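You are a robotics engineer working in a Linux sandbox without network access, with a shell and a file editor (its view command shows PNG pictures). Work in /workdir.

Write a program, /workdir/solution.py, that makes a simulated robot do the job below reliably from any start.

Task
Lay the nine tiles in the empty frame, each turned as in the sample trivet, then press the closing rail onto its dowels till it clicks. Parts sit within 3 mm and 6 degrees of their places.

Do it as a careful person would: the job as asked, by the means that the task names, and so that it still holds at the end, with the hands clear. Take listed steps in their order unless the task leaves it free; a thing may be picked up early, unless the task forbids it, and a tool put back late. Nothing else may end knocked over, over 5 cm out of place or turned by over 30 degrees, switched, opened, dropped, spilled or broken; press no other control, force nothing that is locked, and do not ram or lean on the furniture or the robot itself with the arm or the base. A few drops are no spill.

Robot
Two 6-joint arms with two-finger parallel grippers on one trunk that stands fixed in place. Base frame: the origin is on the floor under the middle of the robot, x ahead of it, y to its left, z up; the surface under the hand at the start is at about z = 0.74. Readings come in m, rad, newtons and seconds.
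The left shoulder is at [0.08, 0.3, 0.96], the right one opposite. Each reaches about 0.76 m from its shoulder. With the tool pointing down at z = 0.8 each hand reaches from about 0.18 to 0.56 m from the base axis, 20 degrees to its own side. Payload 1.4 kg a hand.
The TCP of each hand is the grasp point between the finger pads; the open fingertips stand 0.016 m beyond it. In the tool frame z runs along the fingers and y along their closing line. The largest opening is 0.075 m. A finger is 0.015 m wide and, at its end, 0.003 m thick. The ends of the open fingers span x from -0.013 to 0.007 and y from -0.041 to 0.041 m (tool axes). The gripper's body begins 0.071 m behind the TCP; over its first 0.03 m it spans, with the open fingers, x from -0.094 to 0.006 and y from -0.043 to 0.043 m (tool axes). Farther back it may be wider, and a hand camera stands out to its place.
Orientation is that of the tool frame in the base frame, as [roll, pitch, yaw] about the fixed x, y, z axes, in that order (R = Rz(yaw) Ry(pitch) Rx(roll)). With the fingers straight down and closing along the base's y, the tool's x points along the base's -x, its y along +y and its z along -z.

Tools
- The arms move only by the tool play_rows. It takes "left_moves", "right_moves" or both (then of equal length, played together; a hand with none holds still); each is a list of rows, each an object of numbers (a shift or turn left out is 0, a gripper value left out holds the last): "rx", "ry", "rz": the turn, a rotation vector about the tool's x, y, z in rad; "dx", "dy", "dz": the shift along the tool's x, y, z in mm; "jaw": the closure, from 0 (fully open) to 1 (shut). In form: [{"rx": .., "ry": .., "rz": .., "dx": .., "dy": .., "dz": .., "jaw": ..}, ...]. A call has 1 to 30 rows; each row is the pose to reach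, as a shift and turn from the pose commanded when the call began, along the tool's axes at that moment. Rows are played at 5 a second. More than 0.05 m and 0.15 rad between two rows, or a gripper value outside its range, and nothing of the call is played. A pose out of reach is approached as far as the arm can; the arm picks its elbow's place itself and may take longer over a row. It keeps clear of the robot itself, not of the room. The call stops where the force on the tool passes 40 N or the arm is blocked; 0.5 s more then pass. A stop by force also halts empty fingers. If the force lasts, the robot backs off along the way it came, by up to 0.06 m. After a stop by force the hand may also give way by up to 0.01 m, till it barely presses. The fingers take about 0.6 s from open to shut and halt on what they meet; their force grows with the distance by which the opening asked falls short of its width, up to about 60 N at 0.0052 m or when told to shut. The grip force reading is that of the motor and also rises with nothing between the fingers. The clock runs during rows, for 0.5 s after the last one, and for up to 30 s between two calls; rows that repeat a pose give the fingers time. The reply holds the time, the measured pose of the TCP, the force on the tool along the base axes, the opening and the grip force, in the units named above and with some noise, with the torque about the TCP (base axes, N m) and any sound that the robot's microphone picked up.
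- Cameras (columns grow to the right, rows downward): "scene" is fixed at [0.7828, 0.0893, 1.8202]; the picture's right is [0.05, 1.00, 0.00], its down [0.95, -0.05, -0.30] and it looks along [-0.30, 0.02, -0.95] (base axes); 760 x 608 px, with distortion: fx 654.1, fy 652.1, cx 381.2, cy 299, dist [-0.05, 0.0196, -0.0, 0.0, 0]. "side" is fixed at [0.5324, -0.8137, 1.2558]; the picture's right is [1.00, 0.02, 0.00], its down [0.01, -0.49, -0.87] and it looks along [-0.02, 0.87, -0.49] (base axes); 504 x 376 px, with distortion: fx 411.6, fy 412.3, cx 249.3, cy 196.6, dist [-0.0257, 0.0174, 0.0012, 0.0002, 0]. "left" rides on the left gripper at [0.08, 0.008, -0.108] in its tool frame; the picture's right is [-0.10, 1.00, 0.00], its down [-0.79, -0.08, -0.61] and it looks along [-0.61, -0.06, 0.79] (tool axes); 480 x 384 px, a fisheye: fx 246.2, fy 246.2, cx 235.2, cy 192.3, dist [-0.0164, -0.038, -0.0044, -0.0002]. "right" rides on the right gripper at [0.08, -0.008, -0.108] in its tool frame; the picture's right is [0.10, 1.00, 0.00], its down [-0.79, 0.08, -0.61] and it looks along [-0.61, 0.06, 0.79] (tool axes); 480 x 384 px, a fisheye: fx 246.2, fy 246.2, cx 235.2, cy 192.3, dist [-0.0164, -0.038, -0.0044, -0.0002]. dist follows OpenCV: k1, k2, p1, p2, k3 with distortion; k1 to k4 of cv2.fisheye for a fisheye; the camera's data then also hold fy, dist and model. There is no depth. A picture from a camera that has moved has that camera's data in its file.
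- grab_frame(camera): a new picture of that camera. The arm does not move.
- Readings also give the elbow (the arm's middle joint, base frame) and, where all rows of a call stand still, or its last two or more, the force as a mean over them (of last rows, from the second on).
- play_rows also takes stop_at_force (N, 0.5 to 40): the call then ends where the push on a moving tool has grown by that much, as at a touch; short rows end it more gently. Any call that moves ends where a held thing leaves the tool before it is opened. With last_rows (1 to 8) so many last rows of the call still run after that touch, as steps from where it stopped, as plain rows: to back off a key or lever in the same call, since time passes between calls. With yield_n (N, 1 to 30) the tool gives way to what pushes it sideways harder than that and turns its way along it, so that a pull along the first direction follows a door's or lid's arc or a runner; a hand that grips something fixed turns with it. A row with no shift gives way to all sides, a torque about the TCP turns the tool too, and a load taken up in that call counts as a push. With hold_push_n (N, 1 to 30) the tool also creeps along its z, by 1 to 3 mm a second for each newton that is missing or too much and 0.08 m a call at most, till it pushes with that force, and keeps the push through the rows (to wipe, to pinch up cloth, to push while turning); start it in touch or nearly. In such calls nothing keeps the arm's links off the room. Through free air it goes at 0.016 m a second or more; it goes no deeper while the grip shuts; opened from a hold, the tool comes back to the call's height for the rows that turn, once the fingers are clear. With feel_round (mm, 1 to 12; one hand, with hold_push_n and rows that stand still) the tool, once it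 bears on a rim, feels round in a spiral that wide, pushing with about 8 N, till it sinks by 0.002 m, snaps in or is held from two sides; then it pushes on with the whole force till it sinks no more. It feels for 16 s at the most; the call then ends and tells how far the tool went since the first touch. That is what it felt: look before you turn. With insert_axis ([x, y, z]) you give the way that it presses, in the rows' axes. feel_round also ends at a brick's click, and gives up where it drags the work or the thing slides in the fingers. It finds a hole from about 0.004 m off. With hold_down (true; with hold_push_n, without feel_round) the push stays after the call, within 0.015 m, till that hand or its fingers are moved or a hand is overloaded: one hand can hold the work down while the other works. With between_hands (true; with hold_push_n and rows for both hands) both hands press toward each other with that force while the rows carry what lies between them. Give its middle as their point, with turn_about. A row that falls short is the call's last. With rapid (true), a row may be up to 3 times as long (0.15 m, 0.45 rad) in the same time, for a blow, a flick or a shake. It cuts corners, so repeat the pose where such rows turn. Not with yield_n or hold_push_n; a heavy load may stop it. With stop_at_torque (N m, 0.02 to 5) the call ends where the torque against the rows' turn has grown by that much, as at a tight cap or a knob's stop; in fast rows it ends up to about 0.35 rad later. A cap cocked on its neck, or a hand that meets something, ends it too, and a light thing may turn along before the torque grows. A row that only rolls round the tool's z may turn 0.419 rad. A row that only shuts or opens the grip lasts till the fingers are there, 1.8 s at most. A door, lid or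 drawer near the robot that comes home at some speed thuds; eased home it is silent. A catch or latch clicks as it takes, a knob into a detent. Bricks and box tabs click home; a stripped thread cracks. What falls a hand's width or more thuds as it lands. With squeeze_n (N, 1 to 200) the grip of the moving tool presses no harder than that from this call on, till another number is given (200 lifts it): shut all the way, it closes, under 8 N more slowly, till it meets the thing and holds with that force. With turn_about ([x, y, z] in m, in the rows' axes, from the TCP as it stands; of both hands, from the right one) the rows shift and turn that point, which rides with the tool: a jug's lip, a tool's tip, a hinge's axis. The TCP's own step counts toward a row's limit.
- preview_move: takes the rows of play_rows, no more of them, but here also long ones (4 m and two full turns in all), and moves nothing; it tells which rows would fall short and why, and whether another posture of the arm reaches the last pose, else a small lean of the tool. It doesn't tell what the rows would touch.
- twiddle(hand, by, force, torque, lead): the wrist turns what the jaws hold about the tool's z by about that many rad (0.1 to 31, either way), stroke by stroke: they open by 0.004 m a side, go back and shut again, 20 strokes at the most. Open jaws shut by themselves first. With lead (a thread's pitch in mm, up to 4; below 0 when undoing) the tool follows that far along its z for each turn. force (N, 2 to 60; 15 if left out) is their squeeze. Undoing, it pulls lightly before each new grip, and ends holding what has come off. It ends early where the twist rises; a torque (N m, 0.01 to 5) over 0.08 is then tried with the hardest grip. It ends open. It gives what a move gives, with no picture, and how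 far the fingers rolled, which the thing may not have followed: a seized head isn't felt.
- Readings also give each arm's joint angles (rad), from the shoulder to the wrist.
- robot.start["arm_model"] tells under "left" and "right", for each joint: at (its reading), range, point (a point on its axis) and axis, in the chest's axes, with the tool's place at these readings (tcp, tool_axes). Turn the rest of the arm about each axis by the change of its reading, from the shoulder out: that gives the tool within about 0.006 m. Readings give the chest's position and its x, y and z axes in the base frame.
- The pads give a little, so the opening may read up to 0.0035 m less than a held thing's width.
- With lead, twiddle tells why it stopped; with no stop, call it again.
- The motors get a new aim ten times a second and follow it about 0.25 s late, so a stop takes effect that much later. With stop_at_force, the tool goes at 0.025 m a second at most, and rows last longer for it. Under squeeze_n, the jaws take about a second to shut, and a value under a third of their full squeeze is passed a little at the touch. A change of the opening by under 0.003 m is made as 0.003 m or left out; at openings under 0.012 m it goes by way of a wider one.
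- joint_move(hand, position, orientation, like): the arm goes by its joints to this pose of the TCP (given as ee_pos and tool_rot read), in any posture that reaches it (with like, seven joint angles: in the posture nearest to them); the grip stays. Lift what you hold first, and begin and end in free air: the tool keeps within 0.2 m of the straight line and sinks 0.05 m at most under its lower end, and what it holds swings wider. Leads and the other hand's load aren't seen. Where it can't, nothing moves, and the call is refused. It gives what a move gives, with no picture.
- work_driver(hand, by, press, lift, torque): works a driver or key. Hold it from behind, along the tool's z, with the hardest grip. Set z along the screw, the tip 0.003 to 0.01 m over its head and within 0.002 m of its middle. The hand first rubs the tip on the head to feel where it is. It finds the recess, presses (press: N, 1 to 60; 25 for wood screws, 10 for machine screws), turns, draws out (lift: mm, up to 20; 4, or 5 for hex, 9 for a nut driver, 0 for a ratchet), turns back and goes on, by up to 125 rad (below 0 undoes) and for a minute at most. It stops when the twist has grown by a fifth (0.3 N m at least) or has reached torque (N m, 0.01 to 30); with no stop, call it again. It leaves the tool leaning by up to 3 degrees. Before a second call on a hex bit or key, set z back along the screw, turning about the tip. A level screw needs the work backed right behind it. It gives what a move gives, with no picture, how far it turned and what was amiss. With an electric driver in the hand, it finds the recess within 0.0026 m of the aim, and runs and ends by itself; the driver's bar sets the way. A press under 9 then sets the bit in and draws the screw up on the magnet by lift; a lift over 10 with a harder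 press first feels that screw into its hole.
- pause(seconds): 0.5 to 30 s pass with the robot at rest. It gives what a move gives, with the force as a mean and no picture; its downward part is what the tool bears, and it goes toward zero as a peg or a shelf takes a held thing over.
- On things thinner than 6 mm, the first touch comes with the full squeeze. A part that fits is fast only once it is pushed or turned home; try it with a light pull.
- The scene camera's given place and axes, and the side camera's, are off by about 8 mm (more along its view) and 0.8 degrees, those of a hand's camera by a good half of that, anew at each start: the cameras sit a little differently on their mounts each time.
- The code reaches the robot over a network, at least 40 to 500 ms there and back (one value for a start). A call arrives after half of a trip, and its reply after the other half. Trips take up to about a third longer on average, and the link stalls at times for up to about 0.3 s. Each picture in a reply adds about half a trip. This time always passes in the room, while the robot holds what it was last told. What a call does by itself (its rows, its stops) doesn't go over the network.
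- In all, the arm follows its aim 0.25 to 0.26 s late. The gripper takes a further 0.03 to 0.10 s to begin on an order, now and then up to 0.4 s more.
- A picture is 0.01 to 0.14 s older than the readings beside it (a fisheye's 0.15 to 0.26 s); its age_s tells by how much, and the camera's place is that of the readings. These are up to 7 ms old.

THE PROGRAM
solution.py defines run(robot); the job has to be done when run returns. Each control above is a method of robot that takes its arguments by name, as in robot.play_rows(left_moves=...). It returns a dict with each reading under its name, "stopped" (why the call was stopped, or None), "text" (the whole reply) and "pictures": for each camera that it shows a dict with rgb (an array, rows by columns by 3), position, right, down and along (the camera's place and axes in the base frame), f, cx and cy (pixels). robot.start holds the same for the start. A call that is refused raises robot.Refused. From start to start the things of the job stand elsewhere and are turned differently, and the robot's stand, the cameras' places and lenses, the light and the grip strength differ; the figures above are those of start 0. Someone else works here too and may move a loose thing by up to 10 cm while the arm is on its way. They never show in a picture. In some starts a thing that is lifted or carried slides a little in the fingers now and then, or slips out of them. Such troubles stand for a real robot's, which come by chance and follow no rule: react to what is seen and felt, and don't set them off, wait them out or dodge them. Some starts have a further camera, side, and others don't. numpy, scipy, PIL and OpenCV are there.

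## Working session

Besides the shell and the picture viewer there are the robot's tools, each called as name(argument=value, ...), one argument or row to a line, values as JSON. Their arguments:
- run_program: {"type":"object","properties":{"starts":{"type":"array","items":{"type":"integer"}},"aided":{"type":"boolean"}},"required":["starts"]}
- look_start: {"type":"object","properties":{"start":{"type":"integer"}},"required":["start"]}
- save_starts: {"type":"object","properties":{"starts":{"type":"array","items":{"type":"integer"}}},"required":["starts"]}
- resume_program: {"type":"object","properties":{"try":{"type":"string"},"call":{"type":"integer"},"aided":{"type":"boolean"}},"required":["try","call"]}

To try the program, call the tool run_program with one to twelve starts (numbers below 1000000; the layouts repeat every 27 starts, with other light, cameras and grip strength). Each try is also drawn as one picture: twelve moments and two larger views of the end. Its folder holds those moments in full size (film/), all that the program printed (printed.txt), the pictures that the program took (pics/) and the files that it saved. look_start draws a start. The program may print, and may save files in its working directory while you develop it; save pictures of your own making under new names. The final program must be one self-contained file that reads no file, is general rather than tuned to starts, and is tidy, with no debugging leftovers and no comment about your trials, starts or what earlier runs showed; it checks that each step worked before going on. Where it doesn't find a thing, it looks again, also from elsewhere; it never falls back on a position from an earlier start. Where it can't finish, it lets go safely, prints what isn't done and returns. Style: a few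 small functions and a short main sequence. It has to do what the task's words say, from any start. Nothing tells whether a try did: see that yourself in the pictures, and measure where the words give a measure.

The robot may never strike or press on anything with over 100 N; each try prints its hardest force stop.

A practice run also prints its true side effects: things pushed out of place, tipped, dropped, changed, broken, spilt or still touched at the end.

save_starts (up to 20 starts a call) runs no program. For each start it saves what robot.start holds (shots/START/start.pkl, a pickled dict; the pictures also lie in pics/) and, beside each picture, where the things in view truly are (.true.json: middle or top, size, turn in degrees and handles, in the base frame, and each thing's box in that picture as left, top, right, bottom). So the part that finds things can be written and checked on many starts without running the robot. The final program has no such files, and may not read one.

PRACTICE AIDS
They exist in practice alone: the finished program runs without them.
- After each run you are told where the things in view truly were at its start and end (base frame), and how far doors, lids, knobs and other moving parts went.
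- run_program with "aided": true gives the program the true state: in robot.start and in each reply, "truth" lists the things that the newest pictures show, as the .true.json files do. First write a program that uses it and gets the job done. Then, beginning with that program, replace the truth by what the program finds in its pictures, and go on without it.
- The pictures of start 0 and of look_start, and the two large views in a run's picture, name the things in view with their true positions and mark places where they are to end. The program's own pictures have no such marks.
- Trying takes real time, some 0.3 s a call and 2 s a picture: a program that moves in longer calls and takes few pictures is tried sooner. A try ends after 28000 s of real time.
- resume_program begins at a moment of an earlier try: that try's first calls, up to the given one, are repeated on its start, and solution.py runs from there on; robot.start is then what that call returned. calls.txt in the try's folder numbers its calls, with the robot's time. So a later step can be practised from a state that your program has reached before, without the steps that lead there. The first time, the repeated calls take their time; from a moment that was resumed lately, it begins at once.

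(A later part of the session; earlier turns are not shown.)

```bash
cd /workdir; ls; wc -l src/*; cat src/a_geom.py src/b_things.py
```

```text
O.pkl
an1.py
build.sh
dev_shapes.py
e1.py
e2.py
exp_base.py
g.pkl
geo.pkl
keys.py
kin.py
lay.py
lib.py
m.py
modes.py
mont.py
pics
runs
shots
solution.py
src
src_v1
src_v2
src_v3
start0
sub.py
t1.py
t10.py
t11.py
t12.py
t13.py
t14.py
t15.py
t16.py
t17.py
t18.py
t2.py
t3.py
t4.py
t5.py
t6.py
t7.py
t8.py
t9.py
u1.py
u2.py
u3.py
v
vis0.py
   99 src/a_geom.py
   96 src/b_things.py
  233 src/c_vision.py
  256 src/d_arm.py
  153 src/e_map.py
  223 src/f_plan.py
  350 src/g_skills.py
  126 src/h_main.py
   78 src/z_dev.py
 1614 total
"""Lays nine tiles in a trivet frame as in the sample, then presses the closing rail onto its dowels.

The fixed camera maps the table. All close work is steered by the hand cameras, which measure the
things against the fingers. Tiles go in row by row from the back wall: each is set down a little
short of its cell, where there is room for the fingers, and is then pushed home with the fingertips.
"""
import itertools
from contextlib import suppress
from dataclasses import dataclass, replace

import cv2
import numpy as np
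from scipy import fft, ndimage
from scipy.spatial.transform import Rotation

MM = 0.001
DEG = np.pi / 180
QUARTER = np.pi / 2


class Failed(Exception):
    """A step did not work."""


# ---------------------------------------------------------------- poses (4 x 4 matrices)

def shift(x=0.0, y=0.0, z=0.0):
    pose = np.eye(4)
    pose[:3, 3] = x, y, z
    return pose


def turn(x=0.0, y=0.0, z=0.0):
    pose = np.eye(4)
    pose[:3, :3] = cv2.Rodrigues(np.array([x, y, z], float))[0]
    return pose


def inv(pose):
    return np.linalg.inv(pose)


def norm(vectors):
    return np.linalg.norm(vectors, axis=-1)


def apply(pose, points):
    return np.asarray(points) @ pose[:3, :3].T + pose[:3, 3]


def twist(pose):
    """The shift and the rotation vector of a pose."""
    return np.r_[pose[:3, 3], Rotation.from_matrix(pose[:3, :3]).as_rotvec()]


def untwist(six):
    return shift(*six[:3]) @ turn(*six[3:])


def difference(goal, pose):
    """The shift and the turn, along the base axes, that lead from pose to goal."""
    return np.r_[goal[:3, 3] - pose[:3, 3], twist(goal @ inv(pose))[3:]]


def pose_of(position, axes):
    pose = shift(*position)
    pose[:3, :3] = Rotation.from_matrix(np.transpose(axes)).as_matrix()
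    return pose


def yaw_of(pose):
    return np.arctan2(pose[1, 0] - pose[0, 1], pose[0, 0] + pose[1, 1])


def tilt_of(pose):
    return np.arccos(np.clip(pose[2, 2], -1, 1))


def apart(one, other):
    return norm(one[:2, 3] - other[:2, 3])


def level(pose, z):
    """The same place and yaw, lying flat at height z."""
    return shift(pose[0, 3], pose[1, 3], z) @ turn(z=yaw_of(pose))


def above(pose, height):
    return shift(z=height) @ pose


def wrap(angle, period=2 * np.pi):
    return (angle + period / 2) % period - period / 2


def between(corners, count):
    parts = (np.arange(count)[:, None] + 0.5) / count
    return (corners[:-1, None] + parts * np.diff(corners, axis=0)[:, None]).reshape(-1, corners.shape[1])


# ---------------------------------------------------------------- the things and their looks

TABLE = 0.74
THICK = 11 * MM
FLOOR = 10 * MM
PITCH = 51 * MM
DOWEL = 85 * MM
ROW_STOPS = {1: 51 * MM, 0: 0.8 * MM, -1: -49.3 * MM}
CELLS = [(row, column) for row in (1, 0, -1) for column in (1, -1, 0)]

GREY, PINE, WALNUT, CLAY, BLACK = (135, 135, 125), (190, 150, 90), (85, 55, 40), (125, 85, 60), (20, 15, 10)
BLUE, WHITE, YELLOW, RED, GREEN = (35, 65, 135), (215, 215, 195), (215, 170, 30), (175, 70, 35), (55, 120, 65)


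def ring(x, y, radii):
    angles = np.arange(len(radii)) * 2 * np.pi / len(radii)
    return np.c_[x + radii * np.cos(angles), y + radii * np.sin(angles)]


def disc(x, y, radius):
    return ring(x, y, np.full(int(20 + 1.5 * radius), radius))


def mirrored(*half):
    return np.array([*half, *((-x, y) for x, y in half[::-1] if x)], float)


class Shape:
    """Boxes (low corner, high corner, top colour, side colour) and marks on the first one's top, in mm."""

    def __init__(self, name, boxes, marks=(), period=2 * np.pi, margin=0.0, agreement=0.45):
        self.name, self.period, self.margin, self.agreement = name, period, margin, agreement
        self.boxes = [(np.array(low) * MM, np.array(high) * MM, top, 0.7 * np.array(side))
                      for low, high, top, side in boxes]
        self.radius = max(norm(corner[:2]) for box in self.boxes for corner in box[:2])
        low, high = np.array(boxes[0][0][:2]), np.array(boxes[0][1][:2])
        self.paint = np.full((*(np.round(10 * (high - low)).astype(int)[::-1] + 1), 3), boxes[0][2], np.uint8)
        samples = [sample for box in boxes for sample in self.box_edges(*box[:2])]
        for colour, outline in marks:
            cv2.fillPoly(self.paint, [np.round(160 * (outline - low)).astype(np.int32)], colour, shift=4)
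            samples += [(np.r_[point, 0], np.r_[along, 0]) for point, along in self.mark_edges(outline)
                        if np.all((point > low + 1.5) & (point < high - 1.5))]
        self.points, self.along = np.transpose(samples, (1, 0, 2)) * MM

    @staticmethod
    def box_edges(low, high):
        for axis, side, z in itertools.product((0, 1), (low, high), (low[2], high[2])):
            for value in np.linspace(low[axis] + 2, high[axis] - 2, int((high[axis] - low[axis]) / 6) + 3):
                point = np.array([side[0], side[1], z], float)
                point[axis] = value
                yield point, np.eye(3)[axis]

    @staticmethod
    def mark_edges(outline):
        for corner, side in zip(outline, np.roll(outline, -1, 0) - outline):
            for part in np.linspace(0, 1, int(norm(side) / 4) + 3)[1:-1]:
                yield corner + part * side, side / norm(side)


def tile_shape(name, colour, marks, period=2 * np.pi):
    return Shape(name, [((-25, -25, -11), (25, 25, 0), colour, CLAY)], marks, period)


TILES = [
    tile_shape('blue tile', BLUE, [
        *((colour, disc(-25, -25, r)) for colour, r in ((WHITE, 42), (BLUE, 37.2), (WHITE, 25.3), (GREEN, 15))),
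        *((YELLOW, disc(x, y, 2.75)) for x, y in ((4.7, -15.45), (-2.95, -2.95), (-15.45, 4.7))),
        (WHITE, np.array([(5.8, 5.8), (17.4, 10.1), (20.8, 20.8), (10.1, 17.4)]))]),
    tile_shape('yellow tile', YELLOW, [
        (WHITE, mirrored((25, 13.8), (25, 25))), (BLUE, mirrored((25, 17), (25, 25))),
        (WHITE, mirrored((8.1, -25), (15.2, -7.8), (0, 12))), (RED, mirrored((4, -25), (9.55, -8.3), (0, 5.7))),
        (BLUE, disc(18.6, 6.2, 2.65)), (BLUE, disc(-18.6, 6.2, 2.65))]),
    tile_shape('green tile', GREEN, [
        (WHITE, ring(0, 0, np.tile([24.2, 12], 8))), (RED, disc(0, 0, 7.5)), (YELLOW, disc(0, 0, 2.9))], QUARTER),
]
RAIL = Shape('rail', [((-93.5, -8.5, -11), (93.5, 8.5, 0), WALNUT, WALNUT)],
             [(BLACK, disc(85, 0, 3.3)), (BLACK, disc(-85, 0, 3.3))], np.pi, margin=12 * MM, agreement=0.35)
WALL_BOXES = [((76.5, -93.8, 0), (93.8, 93.8, 6), WALNUT, WALNUT), ((-76, 76.5, 0), (76.5, 93.8, 6), WALNUT, WALNUT),
              ((-76, -93.8, 0), (76.5, -76.5, 6), WALNUT, WALNUT)]
FRAME = Shape('frame', [((-93.8, -93.8, -8), (93.8, 93.8, 0), PINE, PINE), *WALL_BOXES], margin=2 * MM, agreement=0.6)
WALLS = Shape('walls', WALL_BOXES + [((-88, y - 3, 0), (-82, y + 3, 10), PINE, PINE) for y in (85, -85)])
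EASEL = Shape('easel', [((-165, -120, -60), (110, 120, 5), WALNUT, WALNUT)])
EASEL_TILT = 55 * DEG
RAIL_SEAT = shift(-DOWEL, 0, THICK) @ turn(z=QUARTER)


@dataclass(eq=False)
class Thing:
    """The pose is that of the middle of the top; the frame's is on its floor, with x toward the back wall."""
    shape: Shape
    pose: np.ndarray

    def moved(self, motion):
        return Thing(self.shape, motion @ self.pose)
```

```bash
cd /workdir; cat src/c_vision.py
```

```text
# ---------------------------------------------------------------- seeing

OPPONENT = np.array([[0.4, 0.4, 0.4], [0.7, -0.7, 0], [0.4, 0.4, -0.8]], np.float32).T
FREE = np.array([0.02, 0.02, 0.02, 0.1, 0.1, 0.1])
FLAT = np.array([0.02, 0.02, 1e-5, 1e-4, 1e-4, 0.1])
PLAY = np.array([1 * MM, 1 * MM, 1e-5, 1e-4, 1e-4, 0.02])


def project(picture, points):
    """Pixels of points given in the camera's own axes."""
    x, y, z = np.moveaxis(points, -1, 0)
    k = picture['dist']
    if picture['model'] == 'fisheye':
        r = np.hypot(x, y) + 1e-12
        angle = np.minimum(np.arctan2(r, z), 1.3)
        scale = angle * np.polyval([*k[::-1], 1], angle ** 2) / r
        u, v = x * scale, y * scale
    else:
        x, y = x / z, y / z
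        r2 = x * x + y * y
        scale = np.polyval([k[4], k[1], k[0], 1], r2)
        u = x * scale + 2 * k[2] * x * y + k[3] * (r2 + 2 * x * x)
        v = y * scale + 2 * k[3] * x * y + k[2] * (r2 + 2 * y * y)
    return np.stack([picture['f'] * u + picture['cx'], picture['fy'] * v + picture['cy']], -1)


def sample(image, pixels):
    return cv2.remap(image, pixels.astype(np.float32), None, cv2.INTER_LINEAR)


def normals(pixels, ahead):
    along = ahead - pixels
    return np.c_[along[:, 1], -along[:, 0]] / (norm(along)[:, None] + 1e-12)


def camera_pose(picture):
    return pose_of(picture['position'], [picture['right'], picture['down'], picture['along']])


class View:
    """A picture, the camera's pose and the part of the picture that nothing hides."""

    def __init__(self, picture, pose):
        self.picture, self.pose = picture, pose
        self.image = picture['rgb'].astype(np.float32) @ OPPONENT
        self.clear = np.ones(self.image.shape[:2], np.float32)
        if picture['model'] == 'fisheye':
            v, u = np.indices(self.clear.shape)
            self.clear[np.hypot(u - picture['cx'], v - picture['cy']) > 0.93 * picture['f']] = 0

    def pixels(self, points):
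        return project(self.picture, apply(inv(self.pose), points))

    def rays(self, pixels):
        c = self.picture
        undistort = cv2.fisheye.undistortPoints if c['model'] == 'fisheye' else cv2.undistortPoints
        matrix = np.array([[c['f'], 0, c['cx']], [0, c['fy'], c['cy']], [0, 0, 1.0]])
        flat = undistort(pixels.reshape(-1, 1, 2).astype(float), matrix, np.array(c['dist'], float))[:, 0]
        return np.c_[flat, np.ones(len(flat))] @ self.pose[:3, :3].T

    def hide(self, outline):
        """Leaves out what lies within a closed outline in space."""
        pixels = self.pixels(between(np.r_[outline, outline[:1]], 8))
        polygon = [np.round(pixels).astype(np.int32)]
        cv2.fillPoly(self.clear, polygon, 0)
        cv2.polylines(self.clear, polygon, True, 0, 3)

    def hide_thing(self, thing):
        for low, high, _, _ in thing.shape.boxes:
            corners = apply(thing.pose, list(itertools.product(*zip(low, high))))
            hull = cv2.convexHull(self.pixels(corners).astype(np.float32), returnPoints=False)
            self.hide(corners[hull[:, 0]])


def cast(origin, rays, things):
    """The colour that each ray meets, and after how many of its lengths."""
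    colour, depth = np.full((len(rays), 3), GREY, np.float32), np.full(len(rays), np.inf)
    for thing in things:
        start, ways = apply(inv(thing.pose), origin), (rays @ thing.pose[:3, :3]).T + 1e-12
        for index, (low, high, top, side) in enumerate(thing.shape.boxes):
            one, other = (low - start)[:, None] / ways, (high - start)[:, None] / ways
            entries = np.minimum(one, other)
            entry = entries.max(0)
            hit = np.flatnonzero((entry < np.maximum(one, other).min(0)) & (entry > 0) & (entry < depth))
            depth[hit], colour[hit] = entry[hit], side
            hit = hit[entries[2, hit] == entry[hit]]
            u, v = np.round(1e4 * ((start - low)[:2, None] + ways[:2, hit] * entry[hit])).astype(int)
            colour[hit] = top if index else thing.shape.paint[v, u]
    return colour @ OPPONENT, depth


def plane_grid(plane, half, step):
    x, y = (np.arange(-round(h / step), round(h / step) + 1) * step for h in np.broadcast_to(half, 2))
    return apply(plane, np.stack(np.meshgrid(x, y, 0.0, indexing='ij'), -1)[:, :, 0])


def template(things, plane, eye, step):
    """How the things look on the plane from eye, and which part of that counts."""
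    shape = things[0].shape
    grid = plane_grid(plane, shape.radius + shape.margin, step / 2)[:-1, :-1]
    colour, depth = cast(eye, grid.reshape(-1, 3) - eye, things)
    covered = (depth < (np.inf if shape.margin else 1 + 1e-6)).reshape(grid.shape[:2])
    mask = (ndimage.distance_transform_edt(~covered) * step / 2 <= shape.margin).astype(np.float32)
    colour = cv2.GaussianBlur(colour.reshape(grid.shape), (0, 0), 2)
    keep = slice((len(grid) // 2) % 2, None, 2)
    return colour[keep, keep], mask[keep, keep]


def likeness(view, plane, half, step, templates, tint=1):
    """The correlation of each template with the picture at each place of the plane, and those places."""
    size = len(templates[0][1])
    grid = plane_grid(plane, np.asarray(half) + size // 2 * step, step)
    pixels = view.pixels(grid)
    spacing = np.median(norm(np.diff(pixels, axis=1)))
    seen = sample(cv2.GaussianBlur(view.image, (0, 0), 0.3 + 0.6 * spacing), pixels)
    shape = [fft.next_fast_len(n, True) for n in seen.shape[:2]]
    rows, columns = np.array(seen.shape[:2]) - size + 1

    def spectra(colour, weight):
        colour = colour * np.float32(tint)
        layers = np.dstack([np.ones_like(weight), (colour ** 2).sum(2), colour]) * weight[..., None]
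        return fft.rfft2(np.moveaxis(layers, 2, 0), shape)

    picture, scores = spectra(seen, sample(view.clear, pixels)), []
    for colour, mask in templates:
        model = spectra(colour, mask).conj()
        sums = fft.irfft2(np.array([*(picture * model[0]), *(picture[0] * model[1:]),
                                    (picture[2:] * model[2:]).sum(0)]), shape)[:, :rows, :columns]
        count = np.maximum(sums[0], 1)
        spread = [np.maximum(sums[i] - (sums[i + 1:i + 4] ** 2).sum(0) / count, 0) + 40 * count for i in (1, 5)]
        shared = sums[9] - (sums[2:5] * sums[6:9]).sum(0) / count
        scores.append(shared / np.sqrt(spread[0] * spread[1]) * np.minimum(1, count / mask.sum() / 0.4))
    return np.array(scores), grid[size // 2:size // 2 + rows, size // 2:size // 2 + columns]


def candidates(view, thing, half, swing, riders=(), tint=1):
    """Yields (score, pose) where the thing may lie, within half of its place and swing of its yaw."""
    shape, plane = thing.shape, thing.pose
    step = min(max(2 * MM, shape.radius / 30), 4 * MM)
    pace = 2.5 * step / shape.radius
    count = int(min(swing, shape.period / 2) / pace + 0.5)
    spins = [turn(z=yaw) for yaw in np.arange(-count, count + 1) * pace]
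    eye = view.pose[:3, 3] if np.max(half) < 0.2 else apply(plane, [0, 0, 10.0])
    templates = [template([t.moved(plane @ spin @ inv(plane)) for t in (thing, *riders)], plane, eye, step)
                 for spin in spins]
    scores, places = likeness(view, plane, half, step, templates, tint)
    best = scores.max(0)
    peaks = np.argwhere((best == ndimage.maximum_filter(best, 11)) & (best > 0.4))
    for i, j in sorted(peaks, key=lambda peak: -best[tuple(peak)]):
        yield best[i, j], shift(*places[i, j] - plane[:3, 3]) @ plane @ spins[scores[:, i, j].argmax()]


def find_edges(view, group, others, scale):
    """Seeks the edges of a group of things in the picture, each across its expected place.

    Gives, for the edge points that should show: their thing's number, their place on it, where they were found,
    their normals and their weights.
    """
    eye, scene = view.pose[:3, 3], [*group, *others]
    owners, own, along = (np.concatenate([part[::3 if number else 1] for number, part in enumerate(parts)]) for parts in zip(
        *((np.full(len(t.shape.points), number), t.shape.points, t.shape.along) for number, t in enumerate(group))))
    points, ahead = (place(group, owners, own + reach * along) for reach in (0, 0.1))
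    pixels = view.pixels(points)
    across = normals(pixels, view.pixels(ahead))
    lines = pixels[:, None] + across[:, None] * (np.arange(36)[:, None] - 17.5) * scale / 2
    keep = np.flatnonzero((sample(view.clear, lines[:, 14:22]).min(1) > 0.99)
                          & (cast(eye, points - eye, scene)[1] > 0.995))
    if len(keep) < 12:
        return None
    wanted = cast(eye, view.rays(lines[keep, 10:26]), scene)[0].reshape(-1, 16, 3)
    shows = norm(wanted[:, 9] - wanted[:, 6]) > 25
    if shows.sum() < 12:
        return None
    keep = keep[shows]
    wanted = np.diff(ndimage.gaussian_filter1d(wanted[shows], 2.0, axis=1, mode='nearest'), axis=1)
    seen = np.diff(sample(cv2.GaussianBlur(view.image, (0, 0), 0.6 * scale), lines[keep]), axis=1)
    seen = np.lib.stride_tricks.sliding_window_view(seen, 15, axis=1)
    score = np.einsum('nsck,nkc->ns', seen, wanted / norm(norm(wanted))[:, None, None])
    score /= np.sqrt((seen ** 2).sum((2, 3)) + 30)
    peak = (score[:, 1:-1] - 0.0006 * (np.arange(19) - 9) ** 2).argmax(1) + 1
    before, top, after = (score[np.arange(len(peak)), peak + i] for i in (-1, 0, 1))
    offset = peak - 10 + np.clip((after - before) / np.maximum(4 * top - 2 * (before + after), 1e-6), -1, 1)
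    found = pixels[keep] + across[keep] * offset[:, None] * scale / 2
    return owners[keep], own[keep], found, across[keep], top ** 2 * (top > 0.6)


def place(group, owners, points):
    """Points, each given in the axes of one thing of the group, in the base frame."""
    poses = np.array([thing.pose for thing in group])[owners]
    return np.einsum('nij,nj->ni', poses[:, :3, :3], points) + poses[:, :3, 3]


def displaced(group, twists):
    """The group, moved as a whole by the first twist, and each further thing also by a twist of its own."""
    motion = group[0].pose @ untwist(twists[0]) @ inv(group[0].pose)
    return [group[0].moved(motion), *(Thing(rider.shape, motion @ rider.pose @ untwist(own))
                                      for rider, own in zip(group[1:], twists[1:]))]


def fit(view, thing, others=(), riders=(), slack=FREE, scales=(3, 2, 1.4, 1, 1)):
    """The pose that brings the edges of a thing and its riders onto those in the picture, and the share that agree."""
    group, stiffness = [thing, *riders], np.r_[slack, np.tile(PLAY, len(riders))] ** -2
    x, numbers = np.zeros((len(group), 6)), np.arange(len(group))[:, None]
    for scale in scales:
        edges = find_edges(view, displaced(group, x), others, scale)
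        if edges is None:
            return thing.pose, 0.0
        owners, points, found, across, weight = edges
        nudges = [0, *(1e-5 * axis * which for which in (numbers == 0, numbers > 0) for axis in np.eye(6))]
        miss, *nudged = [((view.pixels(place(displaced(group, x + nudge), owners, points)) - found) * across).sum(1)
                         for nudge in nudges[:13 if riders else 7]]
        slopes = (np.array(nudged) - miss) / 1e-5
        slope = np.vstack([slopes[:6], *(slopes[6:] * (owners == number) for number in numbers[1:])])
        for width in (4, 2, 1, 0.7, 0.5, 0.5):
            trust = slope * weight / (1 + (miss / (width * scale)) ** 2) ** 2 / scale ** 2
            change = -np.linalg.solve(trust @ slope.T + np.diag(stiffness), trust @ miss + x.ravel() * stiffness)
            x, miss = x + change.reshape(-1, 6), miss + change @ slope
    return thing.pose @ untwist(x[0]), np.mean((np.abs(miss) < 0.8) & (weight > 0))


def locate(view, thing, others=(), riders=(), half=15 * MM, swing=6 * DEG, slack=FREE):
    """The thing's pose in the view, sought at and round its expected one; None if it does not show there."""
    best, least = None, thing.shape.agreement
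    guesses = itertools.islice(candidates(view, thing, half, swing, riders), 3)
    for _, guess in itertools.chain([(0, thing.pose)], guesses):
        carried = [rider.moved(guess @ inv(thing.pose)) for rider in riders]
        pose, agreement = fit(view, Thing(thing.shape, guess), others, carried, slack)
        if agreement > least:
            best, least = pose, agreement + 0.02
        if agreement > 0.75:
            break
    return best
```

```bash
cd /workdir; cat src/d_arm.py src/e_map.py
```

```text
# ---------------------------------------------------------------- the arms

OPENING = 75 * MM
TIP = 16 * MM
FINGER = MM * np.array([(-42.7, 0, -35.7), (-26.8, 0, -11.3), (-18.1, 0, 2.6), (-6, 0, 15.7), (3.7, 0, 15.7),
                        (6, 0.8, 13.7), (6, 1.9, 12.3), (6, 6.4, -12.9), (6, 14.3, -31.9), (6, 23, -53)])
FINGER_ROOT = MM * np.array([(6, 25, -70), (-65, 0, -70)])
PALM = MM * np.array([(10, -70, -61), (10, 70, -61), (10, 70, -160), (10, -70, -160)])
JOINTS = [0, 1, 3, 4, 5, 6]
STICTION = np.array([3.5, 15, 6, 11, 6.5, 6]) * 1e-3
SPARE = np.array([0.05, 0.08, 0.27, 0.06, 0.06, 0.08])
SCATTER = np.array([1.3, 3, 3.5, 4, 2.5, 2]) * 1e-3


def fingers(outline, gap):
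    """An outline of one finger, placed on both, in the tool's axes."""
    one = outline + [0, gap / 2, 0]
    return one, one * [1, -1, 1]


def find_mount(picture, nominal, gap):
    """The camera's true place on the hand, from the dark outline of the fingers in its picture."""
    grey = np.log(cv2.GaussianBlur(picture['rgb'].astype(np.float32).mean(2), (0, 0), 0.8) + 10)
    one, other = fingers(between(FINGER, 4), gap)
    points = apply(inv(nominal), np.r_[one, other[::-1]])
    pixels = project(picture, points)
    outward = normals(pixels, pixels + np.vstack([np.gradient(side, axis=0) for side in np.split(pixels, 2)]))
    best = np.zeros(3)
    for step, count, width in ((1.5, 11, 2.5), (0.5, 4, 1.3), (0.15, 4, 1.0)):
        trials = best + np.array(list(itertools.product(range(-count, count + 1), repeat=3))) * step * MM * [1, 1, 1.5]
        pixels = project(picture, points - trials[:, None])
        contrast = np.tanh(2 * (sample(grey, pixels + width * outward) - sample(grey, pixels - width * outward))).mean(1)
        best = trials[contrast.argmax()]
    return nominal @ shift(*best), contrast.max()


def pointing(lean, roll=0.0):
    """The tool's turn with the fingers down and leaning toward x, the hand camera behind them."""
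    return turn(y=-lean) @ turn(z=roll) @ turn(y=np.pi)


class Arm:
    """One arm. Poses are true ones: the readings, put right by what the hand camera has measured."""

    def __init__(self, robot, name):
        self.robot, self.name, self.reading = robot, name, robot.start
        model, chest = robot.start['arm_model'][name], np.array(robot.start['chest position'])
        self.zero = np.array(model['at'])[JOINTS]
        self.limits = np.array(model['range'])[JOINTS].T + [[0.05], [-0.05]]
        self.limits[0, 2] = 0.45
        self.pivots = np.array(model['point'])[JOINTS] + chest
        self.axes = np.array(model['axis'])[JOINTS] / norm(np.array(model['axis'])[JOINTS])[:, None]
        self.home = pose_of(chest + model['tcp'], model['tool_axes'])
        self.base = self.pivots[0]
        self.bias, self.doubt = np.zeros(9), np.diag(np.r_[[0.015, 0.015, 0.005], DEG * np.array([1, 1, 1, 3, 3, 3])] ** 2)
        self.rest_shift, self.rest_turn = np.zeros(3), np.eye(4)
        self.sag, self.stiction = np.zeros(6), STICTION
        self.note(robot.start)
        self.mount, self.contrast = inv(self.read_pose) @ camera_pose(robot.start['pictures'][name]), 0.0
        self.aim, self.load = self.joints, None

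    # ---- kinematics

    def chain(self, joints):
        """The tool's pose at these joint angles, and how it moves with each of them."""
        pose, axes, pivots = np.eye(4), np.zeros((6, 3)), np.zeros((6, 3))
        for i, (axis, pivot, angle) in enumerate(zip(self.axes, self.pivots, joints - self.zero)):
            axes[i], pivots[i] = pose[:3, :3] @ axis, apply(pose, pivot)
            step = turn(*axis * angle)
            step[:3, 3] = pivot - step[:3, :3] @ pivot
            pose = pose @ step
        pose = pose @ self.home
        return pose, np.c_[np.cross(axes, pose[:3, 3] - pivots), axes].T

    def solve(self, goal, joints, low, high):
        """The joint angles that come nearest to the goal, and whether they reach it."""
        weight, last = np.array([1, 1, 1, 0.2, 0.2, 0.2]), np.inf
        for _ in range(40):
            pose, slope = self.chain(joints)
            miss, slope = weight * difference(goal, pose), weight[:, None] * slope
            if norm(miss) < 2e-5 or abs(last - norm(miss)) < 0.01 * norm(miss):
                break
            step = slope.T @ np.linalg.solve(slope @ slope.T + 2e-5 * np.eye(6), miss)
            joints, last = np.clip(joints + step * min(1, 0.5 / np.abs(step).max()), low, high), norm(miss)
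        return joints, norm(miss) < 3e-4

    def true_pose(self, joints):
        return shift(*self.bias[:3] + self.rest_shift) @ self.chain(joints + self.bias[3:])[0] @ self.rest_turn

    def joints_for(self, pose, guess=None, spare=0.0):
        """The joint readings for a true pose, and whether the arm reaches it with the spare angles left."""
        goal = shift(*-self.bias[:3] - self.rest_shift) @ pose @ inv(self.rest_turn)
        if guess is None:
            x, y = goal[:2, 3] - self.base[:2]
            side = apply(turn(z=-np.arctan2(y, x)), goal[:3, 1])
            guess = np.array([np.arctan2(y, x), 0.8, 1.4, 0.8, QUARTER, np.arctan2(side[0], side[1])])
        low, high = self.limits + self.bias[3:]
        joints, reached = self.solve(goal, guess + self.bias[3:], low + spare, high - spare)
        return joints - self.bias[3:], reached

    def distance(self, pose):
        return norm(pose[:2, 3] - self.base[:2])

    def bearing(self, pose):
        return np.arctan2(*(pose[:2, 3] - self.base[:2])[::-1])

    def reaches(self, *poses):
        """Whether the arm gets to all these poses, with the hand clear of the robot itself."""
        for pose in poses:
            joints, reached = self.joints_for(pose, spare=SPARE)
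            tool = self.chain(joints)[0]
            folded = self.distance(tool @ shift(*BULK[0, :3])) < 0.1
            if not reached or folded or room(KEEP_OUT, tool, [ROBOT_STAND]) < 0:
                return False
        return True

    # ---- readings and calibration

    def note(self, reply):
        self.reading = reply
        self.gap = reply[self.name + '_finger_gap']
        self.read_pose = shift(*reply[self.name + '_ee_pos'])
        self.read_pose[:3, :3] = Rotation.from_euler('xyz', reply[self.name + '_tool_rot']).as_matrix()
        self.joints = self.solve(self.read_pose, np.array(reply[self.name + '_joint angles'])[JOINTS], -9, 9)[0]

    @property
    def pose(self):
        return self.true_pose(self.joints)

    def correct(self, pose):
        """Takes in a measured pose of the tool: learns the joints' offsets and keeps the rest as it is here."""
        self.rest_shift, self.rest_turn = np.zeros(3), np.eye(4)
        slope = np.c_[np.eye(6)[:, :3], self.chain(self.joints + self.bias[3:])[1]]
        self.doubt += np.diag(np.r_[[0.5 * MM] * 3, [0.05 * DEG] * 6] ** 2)
        noise = np.diag(np.array([4 * MM, 4 * MM, 2 * MM, DEG, DEG, 1.5 * DEG]) ** 2)
        gain = self.doubt @ slope.T @ inv(slope @ self.doubt @ slope.T + noise)
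        self.bias = self.bias + gain @ difference(pose, self.pose)
        self.doubt = self.doubt - gain @ slope @ self.doubt
        model = self.pose
        self.rest_shift = pose[:3, 3] - model[:3, 3]
        self.rest_turn[:3, :3] = model[:3, :3].T @ pose[:3, :3]

    def call(self, control, **arguments):
        try:
            self.note(getattr(self.robot, control)(**arguments))
        except self.robot.Refused as refusal:
            raise Failed(f'the {self.name} arm: {refusal}') from None

    def photograph(self):
        return self.robot.grab_frame(camera=self.name)['pictures'][self.name]

    def measure_mount(self):
        """Takes the camera's place from a new picture if the fingers stand out better than before."""
        picture = self.photograph()
        mount, contrast = find_mount(picture, inv(self.read_pose) @ camera_pose(picture), self.gap)
        if contrast > self.contrast:
            self.mount, self.contrast = mount, contrast

    def view(self):
        """A new picture from the hand camera, without the gripper's own parts."""
        view, pose = View(self.photograph(), self.pose @ self.mount), self.pose
        for outline in fingers(np.r_[FINGER, FINGER_ROOT], self.gap):
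            view.hide(apply(pose, outline))
        view.hide(apply(pose, PALM))
        return view

    # ---- motion

    def play(self, aims, jaw=None, **options):
        """Plays rows to the joint aims, in as many calls as it takes."""
        for first in range(0, len(aims), 30):
            chunk, origin = aims[first:first + 30], inv(self.chain(self.aim)[0])
            steps = [twist(origin @ self.chain(aim)[0]) * [1e3, 1e3, 1e3, 1, 1, 1] for aim in chunk]
            rows = [dict(zip(('dx', 'dy', 'dz', 'rx', 'ry', 'rz'), step.tolist())) for step in steps]
            if jaw is not None:
                rows[0]['jaw'] = jaw
            self.call('play_rows', **{self.name + '_moves': rows}, **options)
            self.aim = chunk[-1]
            if self.reading['stopped']:
                self.aim = self.joints
                raise Failed(f"the {self.name} arm stopped: {self.reading['stopped']}")
            if 'out of reach' in self.reading['text']:
                self.aim = self.joints
                with suppress(Failed):
                    self.jump(self.joints)

    def jump(self, joints):
        """Goes by the joints to these angles, which also makes the robot's aim known."""
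        pose = self.chain(joints)[0]
        self.call('joint_move', hand=self.name, position=pose[:3, 3].tolist(), like=np.insert(joints, 2, 0).tolist(),
                  orientation=Rotation.from_matrix(pose[:3, :3]).as_euler('xyz').tolist())
        self.aim = joints

    def follow(self, path, free=True, **options):
        """Leads the joints through the path. Each is aimed ahead by its friction, which is learnt in free air."""
        aims = [self.aim]
        for here, there in zip([self.joints, *path], path):
            ways = np.sign(there - here)
            lead = self.sag + ways * self.stiction
            for aim in [here + lead] * (len(aims) == 1) + [there + lead]:
                step = twist(inv(self.chain(aims[-1])[0]) @ self.chain(aim)[0])
                count = 2 + int(max(norm(step[:3]) / 0.045, norm(step[3:]) / 0.135))
                aims += list(np.linspace(aims[-1], aim, count)[1:])
        self.play(aims[1:] + aims[-1:], **options)
        short = np.clip(path[-1] - self.joints, -0.012, 0.012) * np.abs(ways) * free
        self.sag = np.clip(self.sag + 0.35 * short, -0.02, 0.02)
        self.stiction = np.clip(self.stiction + 0.1 * ways * short, 0.5 * STICTION, 1.6 * STICTION)

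    def nudge(self, goal, tolerance):
        """A small move. Joints move in jerks, so only those are used that do more good than harm."""
        miss = difference(goal, self.pose) / tolerance
        slope = self.chain(self.joints + self.bias[3:])[1] / tolerance[:, None]
        options = []
        for used in list(itertools.product((0, 1), repeat=6))[1:]:
            step = np.linalg.lstsq(slope * used, miss, rcond=None)[0] * used
            options.append((norm(miss - slope @ step) ** 2 + ((slope * used * SCATTER) ** 2).sum(), step))
        self.follow([self.joints + min(options, key=lambda option: option[0])[1]])

    def way(self, joints, goal):
        """Joint angles along a line to the goal, straight except near the shoulder, with the lean changing evenly."""
        end, path = self.joints_for(goal)[0], []
        start, goal = self.true_pose(joints), self.true_pose(end)
        least = min(0.3, self.distance(start), self.distance(goal))
        count = int(max(norm(goal[:3, 3] - start[:3, 3]) / 0.022, np.abs(end - joints).max() / 0.07)) + 2
        for part in (1 - np.cos(np.arange(1, count) * np.pi / count)) / 2:
            guess, blend = joints + part * (end - joints), start + part * (goal - start)
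            pose = self.true_pose(guess)
            pose = pose @ turn(*np.cross(blend[2, :3] / norm(blend[2, :3]), pose[2, :3]))
            pose[:3, 3] = blend[:3, 3]
            pose[:2, 3] += (pose[:2, 3] - self.base[:2]) * max(0, least / self.distance(pose) - 1)
            path.append(self.joints_for(pose, guess)[0])
        return path + [end]

    def move(self, *goals, **options):
        if norm(difference(goals[-1], self.true_pose(self.joints_for(goals[-1])[0]))[:3]) > 6 * MM:
            raise Failed(f'the {self.name} arm does not reach a place')
        path = [self.joints]
        for goal in goals:
            path += self.way(path[-1], goal)
        self.follow(path[1:], **options)

    def is_at(self, goal, tolerance):
        return np.all(np.abs(difference(goal, self.pose)) < tolerance)

    def settle(self, goal, tolerance):
        if not self.is_at(goal, 5 * tolerance):
            self.move(goal)
        for _ in range(6):
            if not self.is_at(goal, tolerance):
                self.nudge(goal, tolerance)

    def set_gap(self, gap, **options):
        if abs(gap - self.gap) > 2 * MM:
            self.play([self.aim] * 3, jaw=float(np.clip(1 - gap / OPENING, 0, 1)), **options)


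# ---------------------------------------------------------------- what lies where

def read_sample(view, guess):
    """The sample's pose and, for each cell, its tile and that tile's quarter turns; None if it does not show well."""
    kinds = [(shape, turns) for shape in TILES for turns in range(round(shape.period / QUARTER))]
    above, readings = np.array([0, 0, 10.0]), []
    templates = [template([Thing(shape, turn(z=turns * QUARTER))], np.eye(4), above, PITCH / 20)
                 for shape, turns in kinds]
    for stretch in np.linspace(-0.15, 0.15, 21):
        plane = shift(*stretch * (guess[:3, 3] - view.pose[:3, 3])) @ guess
        scores, places = likeness(view, plane, (0.22, 0.25), PITCH / 20, templates)
        total = sum(np.roll(scores.max(0), (-20 * row, -20 * column), (0, 1)) for row, column in CELLS)[20:-20, 20:-20]
        i, j = np.array(np.unravel_index(total.argmax(), total.shape)) + 20
        readings.append((total.max(), shift(*places[i, j] - plane[:3, 3]) @ plane,
                         {(row, column): scores[:, i + 20 * row, j + 20 * column] for row, column in CELLS}))
    _, pose, cells = max(readings, key=lambda reading: reading[0])
    if min(scores.max() for scores in cells.values()) < 0.55:
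        return None
    return pose, {cell: kinds[scores.argmax()] for cell, scores in cells.items()}


class Table:
    """The map of the table: the frame, the sample, the loose things and the tiles that are laid."""

    def __init__(self):
        self.frame, self.easel, self.pattern = None, None, None
        self.loose, self.laid, self.rail = [], {}, None
        self.clicked, self.closed, self.disturbed = False, False, False
        self.mishaps, self.misses, self.pushes = [], [], []

    def place(self, cell):
        """Where a cell's tile belongs, in the frame's axes."""
        return shift(cell[0] * PITCH, cell[1] * PITCH, THICK) @ turn(z=self.pattern[cell][1] * QUARTER)

    def laid_tiles(self):
        return [tile.moved(self.frame.pose) for tile in self.laid.values()]

    def laid_things(self):
        return self.laid_tiles() + ([self.rail.moved(self.frame.pose)] if self.rail else [])

    def things(self, but=None):
        return [thing for thing in (self.frame, *self.laid_things(), *self.loose) if thing is not but]

    def suits(self, tile, cell):
        """Whether a tile is the cell's kind, is turned its way and lies in line to be pushed or spread into it."""
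        miss = difference(inv(self.frame.pose) @ tile.pose, self.place(cell))
        return (tile.shape is self.pattern[cell][0] and -40 * MM < miss[0] < 5 * MM and abs(miss[1]) < 14 * MM
                and abs(wrap(miss[5], tile.shape.period)) < 10 * DEG)

    def adopt(self, thing, cell):
        self.loose.remove(thing)
        if thing.shape is RAIL:
            self.rail = thing.moved(inv(self.frame.pose))
        else:
            self.laid[cell] = thing.moved(inv(self.frame.pose))

    def shortfall(self, cell):
        """How far a laid tile's nearest corner sticks out in front of its row."""
        pose = self.laid[cell].pose
        return ROW_STOPS[cell[0]] - pose[0, 3] + 25 * MM * max(0, abs(wrap(yaw_of(pose), QUARTER)) - 0.5 * DEG)

    def is_short(self, cell):
        return self.shortfall(cell) > 1.2 * MM and self.pushes.count(cell) < 5

    def is_narrow(self, row):
        outer = [self.laid[cell].pose[1, 3] for cell in ((row, 1), (row, -1)) if cell in self.laid]
        return len(outer) == 2 and (row, 0) not in self.laid and outer[0] - outer[1] < 101.8 * MM

    def strays(self):
        return [thing for thing in self.loose if self.in_frame(thing.pose, 20 * MM)]

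    def foremost(self):
        """The laid cells that have no tile in front of them."""
        return [(row, column) for row, column in self.laid if (row - 1, column) not in self.laid]

    def grudge(self, arm, tool):
        """A cost for taking hold as in a step that went wrong."""
        return sum(0.4 for other, pose in self.mishaps
                   if other is arm and apart(pose, tool) < 0.01 and norm(difference(pose, tool)[3:]) < 6 * DEG)

    def open_cells(self):
        """The cells that can be filled now: rows from the back, and in a row the middle last."""
        left = [cell for cell in CELLS if cell not in self.laid]
        return [cell for cell in left if cell[0] == left[0][0] and abs(cell[1]) == abs(left[0][1])]

    def missing(self, shape):
        """How many things of this shape are still to be put in and are not on the map."""
        wanted = int(not self.rail) if shape is RAIL else sum(self.pattern[cell][0] is shape for cell in CELLS if cell not in self.laid)
        return wanted - sum(thing.shape is shape for thing in self.loose)

    def in_frame(self, pose, margin=0.0):
        return np.abs((inv(self.frame.pose) @ pose)[:2, 3]).max() < FRAME.boxes[0][1][0] + margin

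    def resting(self, shape, pose):
        """The pose of a thing that lies flat at this place."""
        return level(pose, TABLE + FLOOR * self.in_frame(pose) - shape.boxes[0][0][2])

    def find_frame(self, view):
        """Puts the frame on the map if the view shows it, leaving out the shadow behind its back wall."""
        guess, half = (self.frame, 0.13) if self.frame else (Thing(FRAME, shift(0.5, 0, TABLE + FLOOR)), (0.3, 0.5))
        score, pose = next(candidates(view, guess, half, 0.5, self.laid_things()), (0, None))
        if score > 0.66:
            view.hide(apply(pose, MM * np.array([(86, -100, 0), (112, -100, 0), (112, 100, 0), (86, 100, 0)])))
            self.frame = Thing(FRAME, pose)
            self.frame.pose = fit(view, self.frame, riders=self.laid_things(), slack=FLAT)[0]
        return self.frame is not None

    def find_sample(self, view):
        reading = read_sample(view, shift(0.25, 0, 0.12) @ self.frame.pose @ turn(y=-EASEL_TILT))
        if reading:
            self.easel, self.pattern = Thing(EASEL, reading[0]), reading[1]
        return self.pattern is not None

    def find_loose(self, view, thorough=False):
        """Puts what the view shows on the map. Things that it does not show stay, as far as their number allows."""
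        for thing in (self.easel, *([] if thorough else self.laid_tiles())):
            view.hide_thing(thing)
        for shape in [*TILES, RAIL]:
            known = [thing for thing in self.loose if thing.shape is shape]
            self.loose = [thing for thing in self.loose if thing.shape is not shape]
            if shape is RAIL:
                view.hide_thing(self.frame)
            for thing in [*self.sightings(view, shape), *known] if self.missing(shape) > 0 else ():
                if self.missing(shape) > 0 and not any(is_same(thing, other) for other in self.things()):
                    self.loose.append(thing)

    def sightings(self, view, shape):
        """The things of this shape that the view shows, the clearest first."""
        plane, found = shift(0.5, 0, TABLE + THICK), []
        tint = (0.25, 3, 0.5) if shape is RAIL else 1
        for score, pose in itertools.islice(candidates(view, Thing(shape, plane), (0.34, 0.66), np.pi, tint=tint), 10):
            pose, agreement = fit(view, Thing(shape, pose), slack=FLAT, scales=(1.5, 1))
            agreement -= 0.25 * sum(apart(pose, other) < 0.02 for other in self.misses)
            shown = sample(view.clear, view.pixels(apply(pose, shape.points))[None]).mean()
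            if score > 0.55 and shown > 0.7 and (is_brown(view, pose) and score + agreement > 0.95 if shape is RAIL
                                                 else score + agreement > 1.15):
                found.append((score + agreement, Thing(shape, self.resting(shape, pose))))
        return [thing for _, thing in sorted(found, key=lambda sighting: -sighting[0])]


def is_same(one, other):
    return (one.shape is other.shape and apart(one.pose, other.pose) < 0.03
            and abs(wrap(yaw_of(one.pose) - yaw_of(other.pose), one.shape.period)) < 20 * DEG)


def is_brown(view, pose):
    """Whether a rail at this pose is redder than the table beside it, as shadows and the robot's parts are not."""
    strip = plane_grid(pose, (0.07, 0.02), 0.005)
    light, red, _ = np.median(sample(view.image, view.pixels(strip)), axis=0).T
    redness = red / (light + 10)
    return redness[4] > max(redness[0], redness[-1]) + 0.02
```

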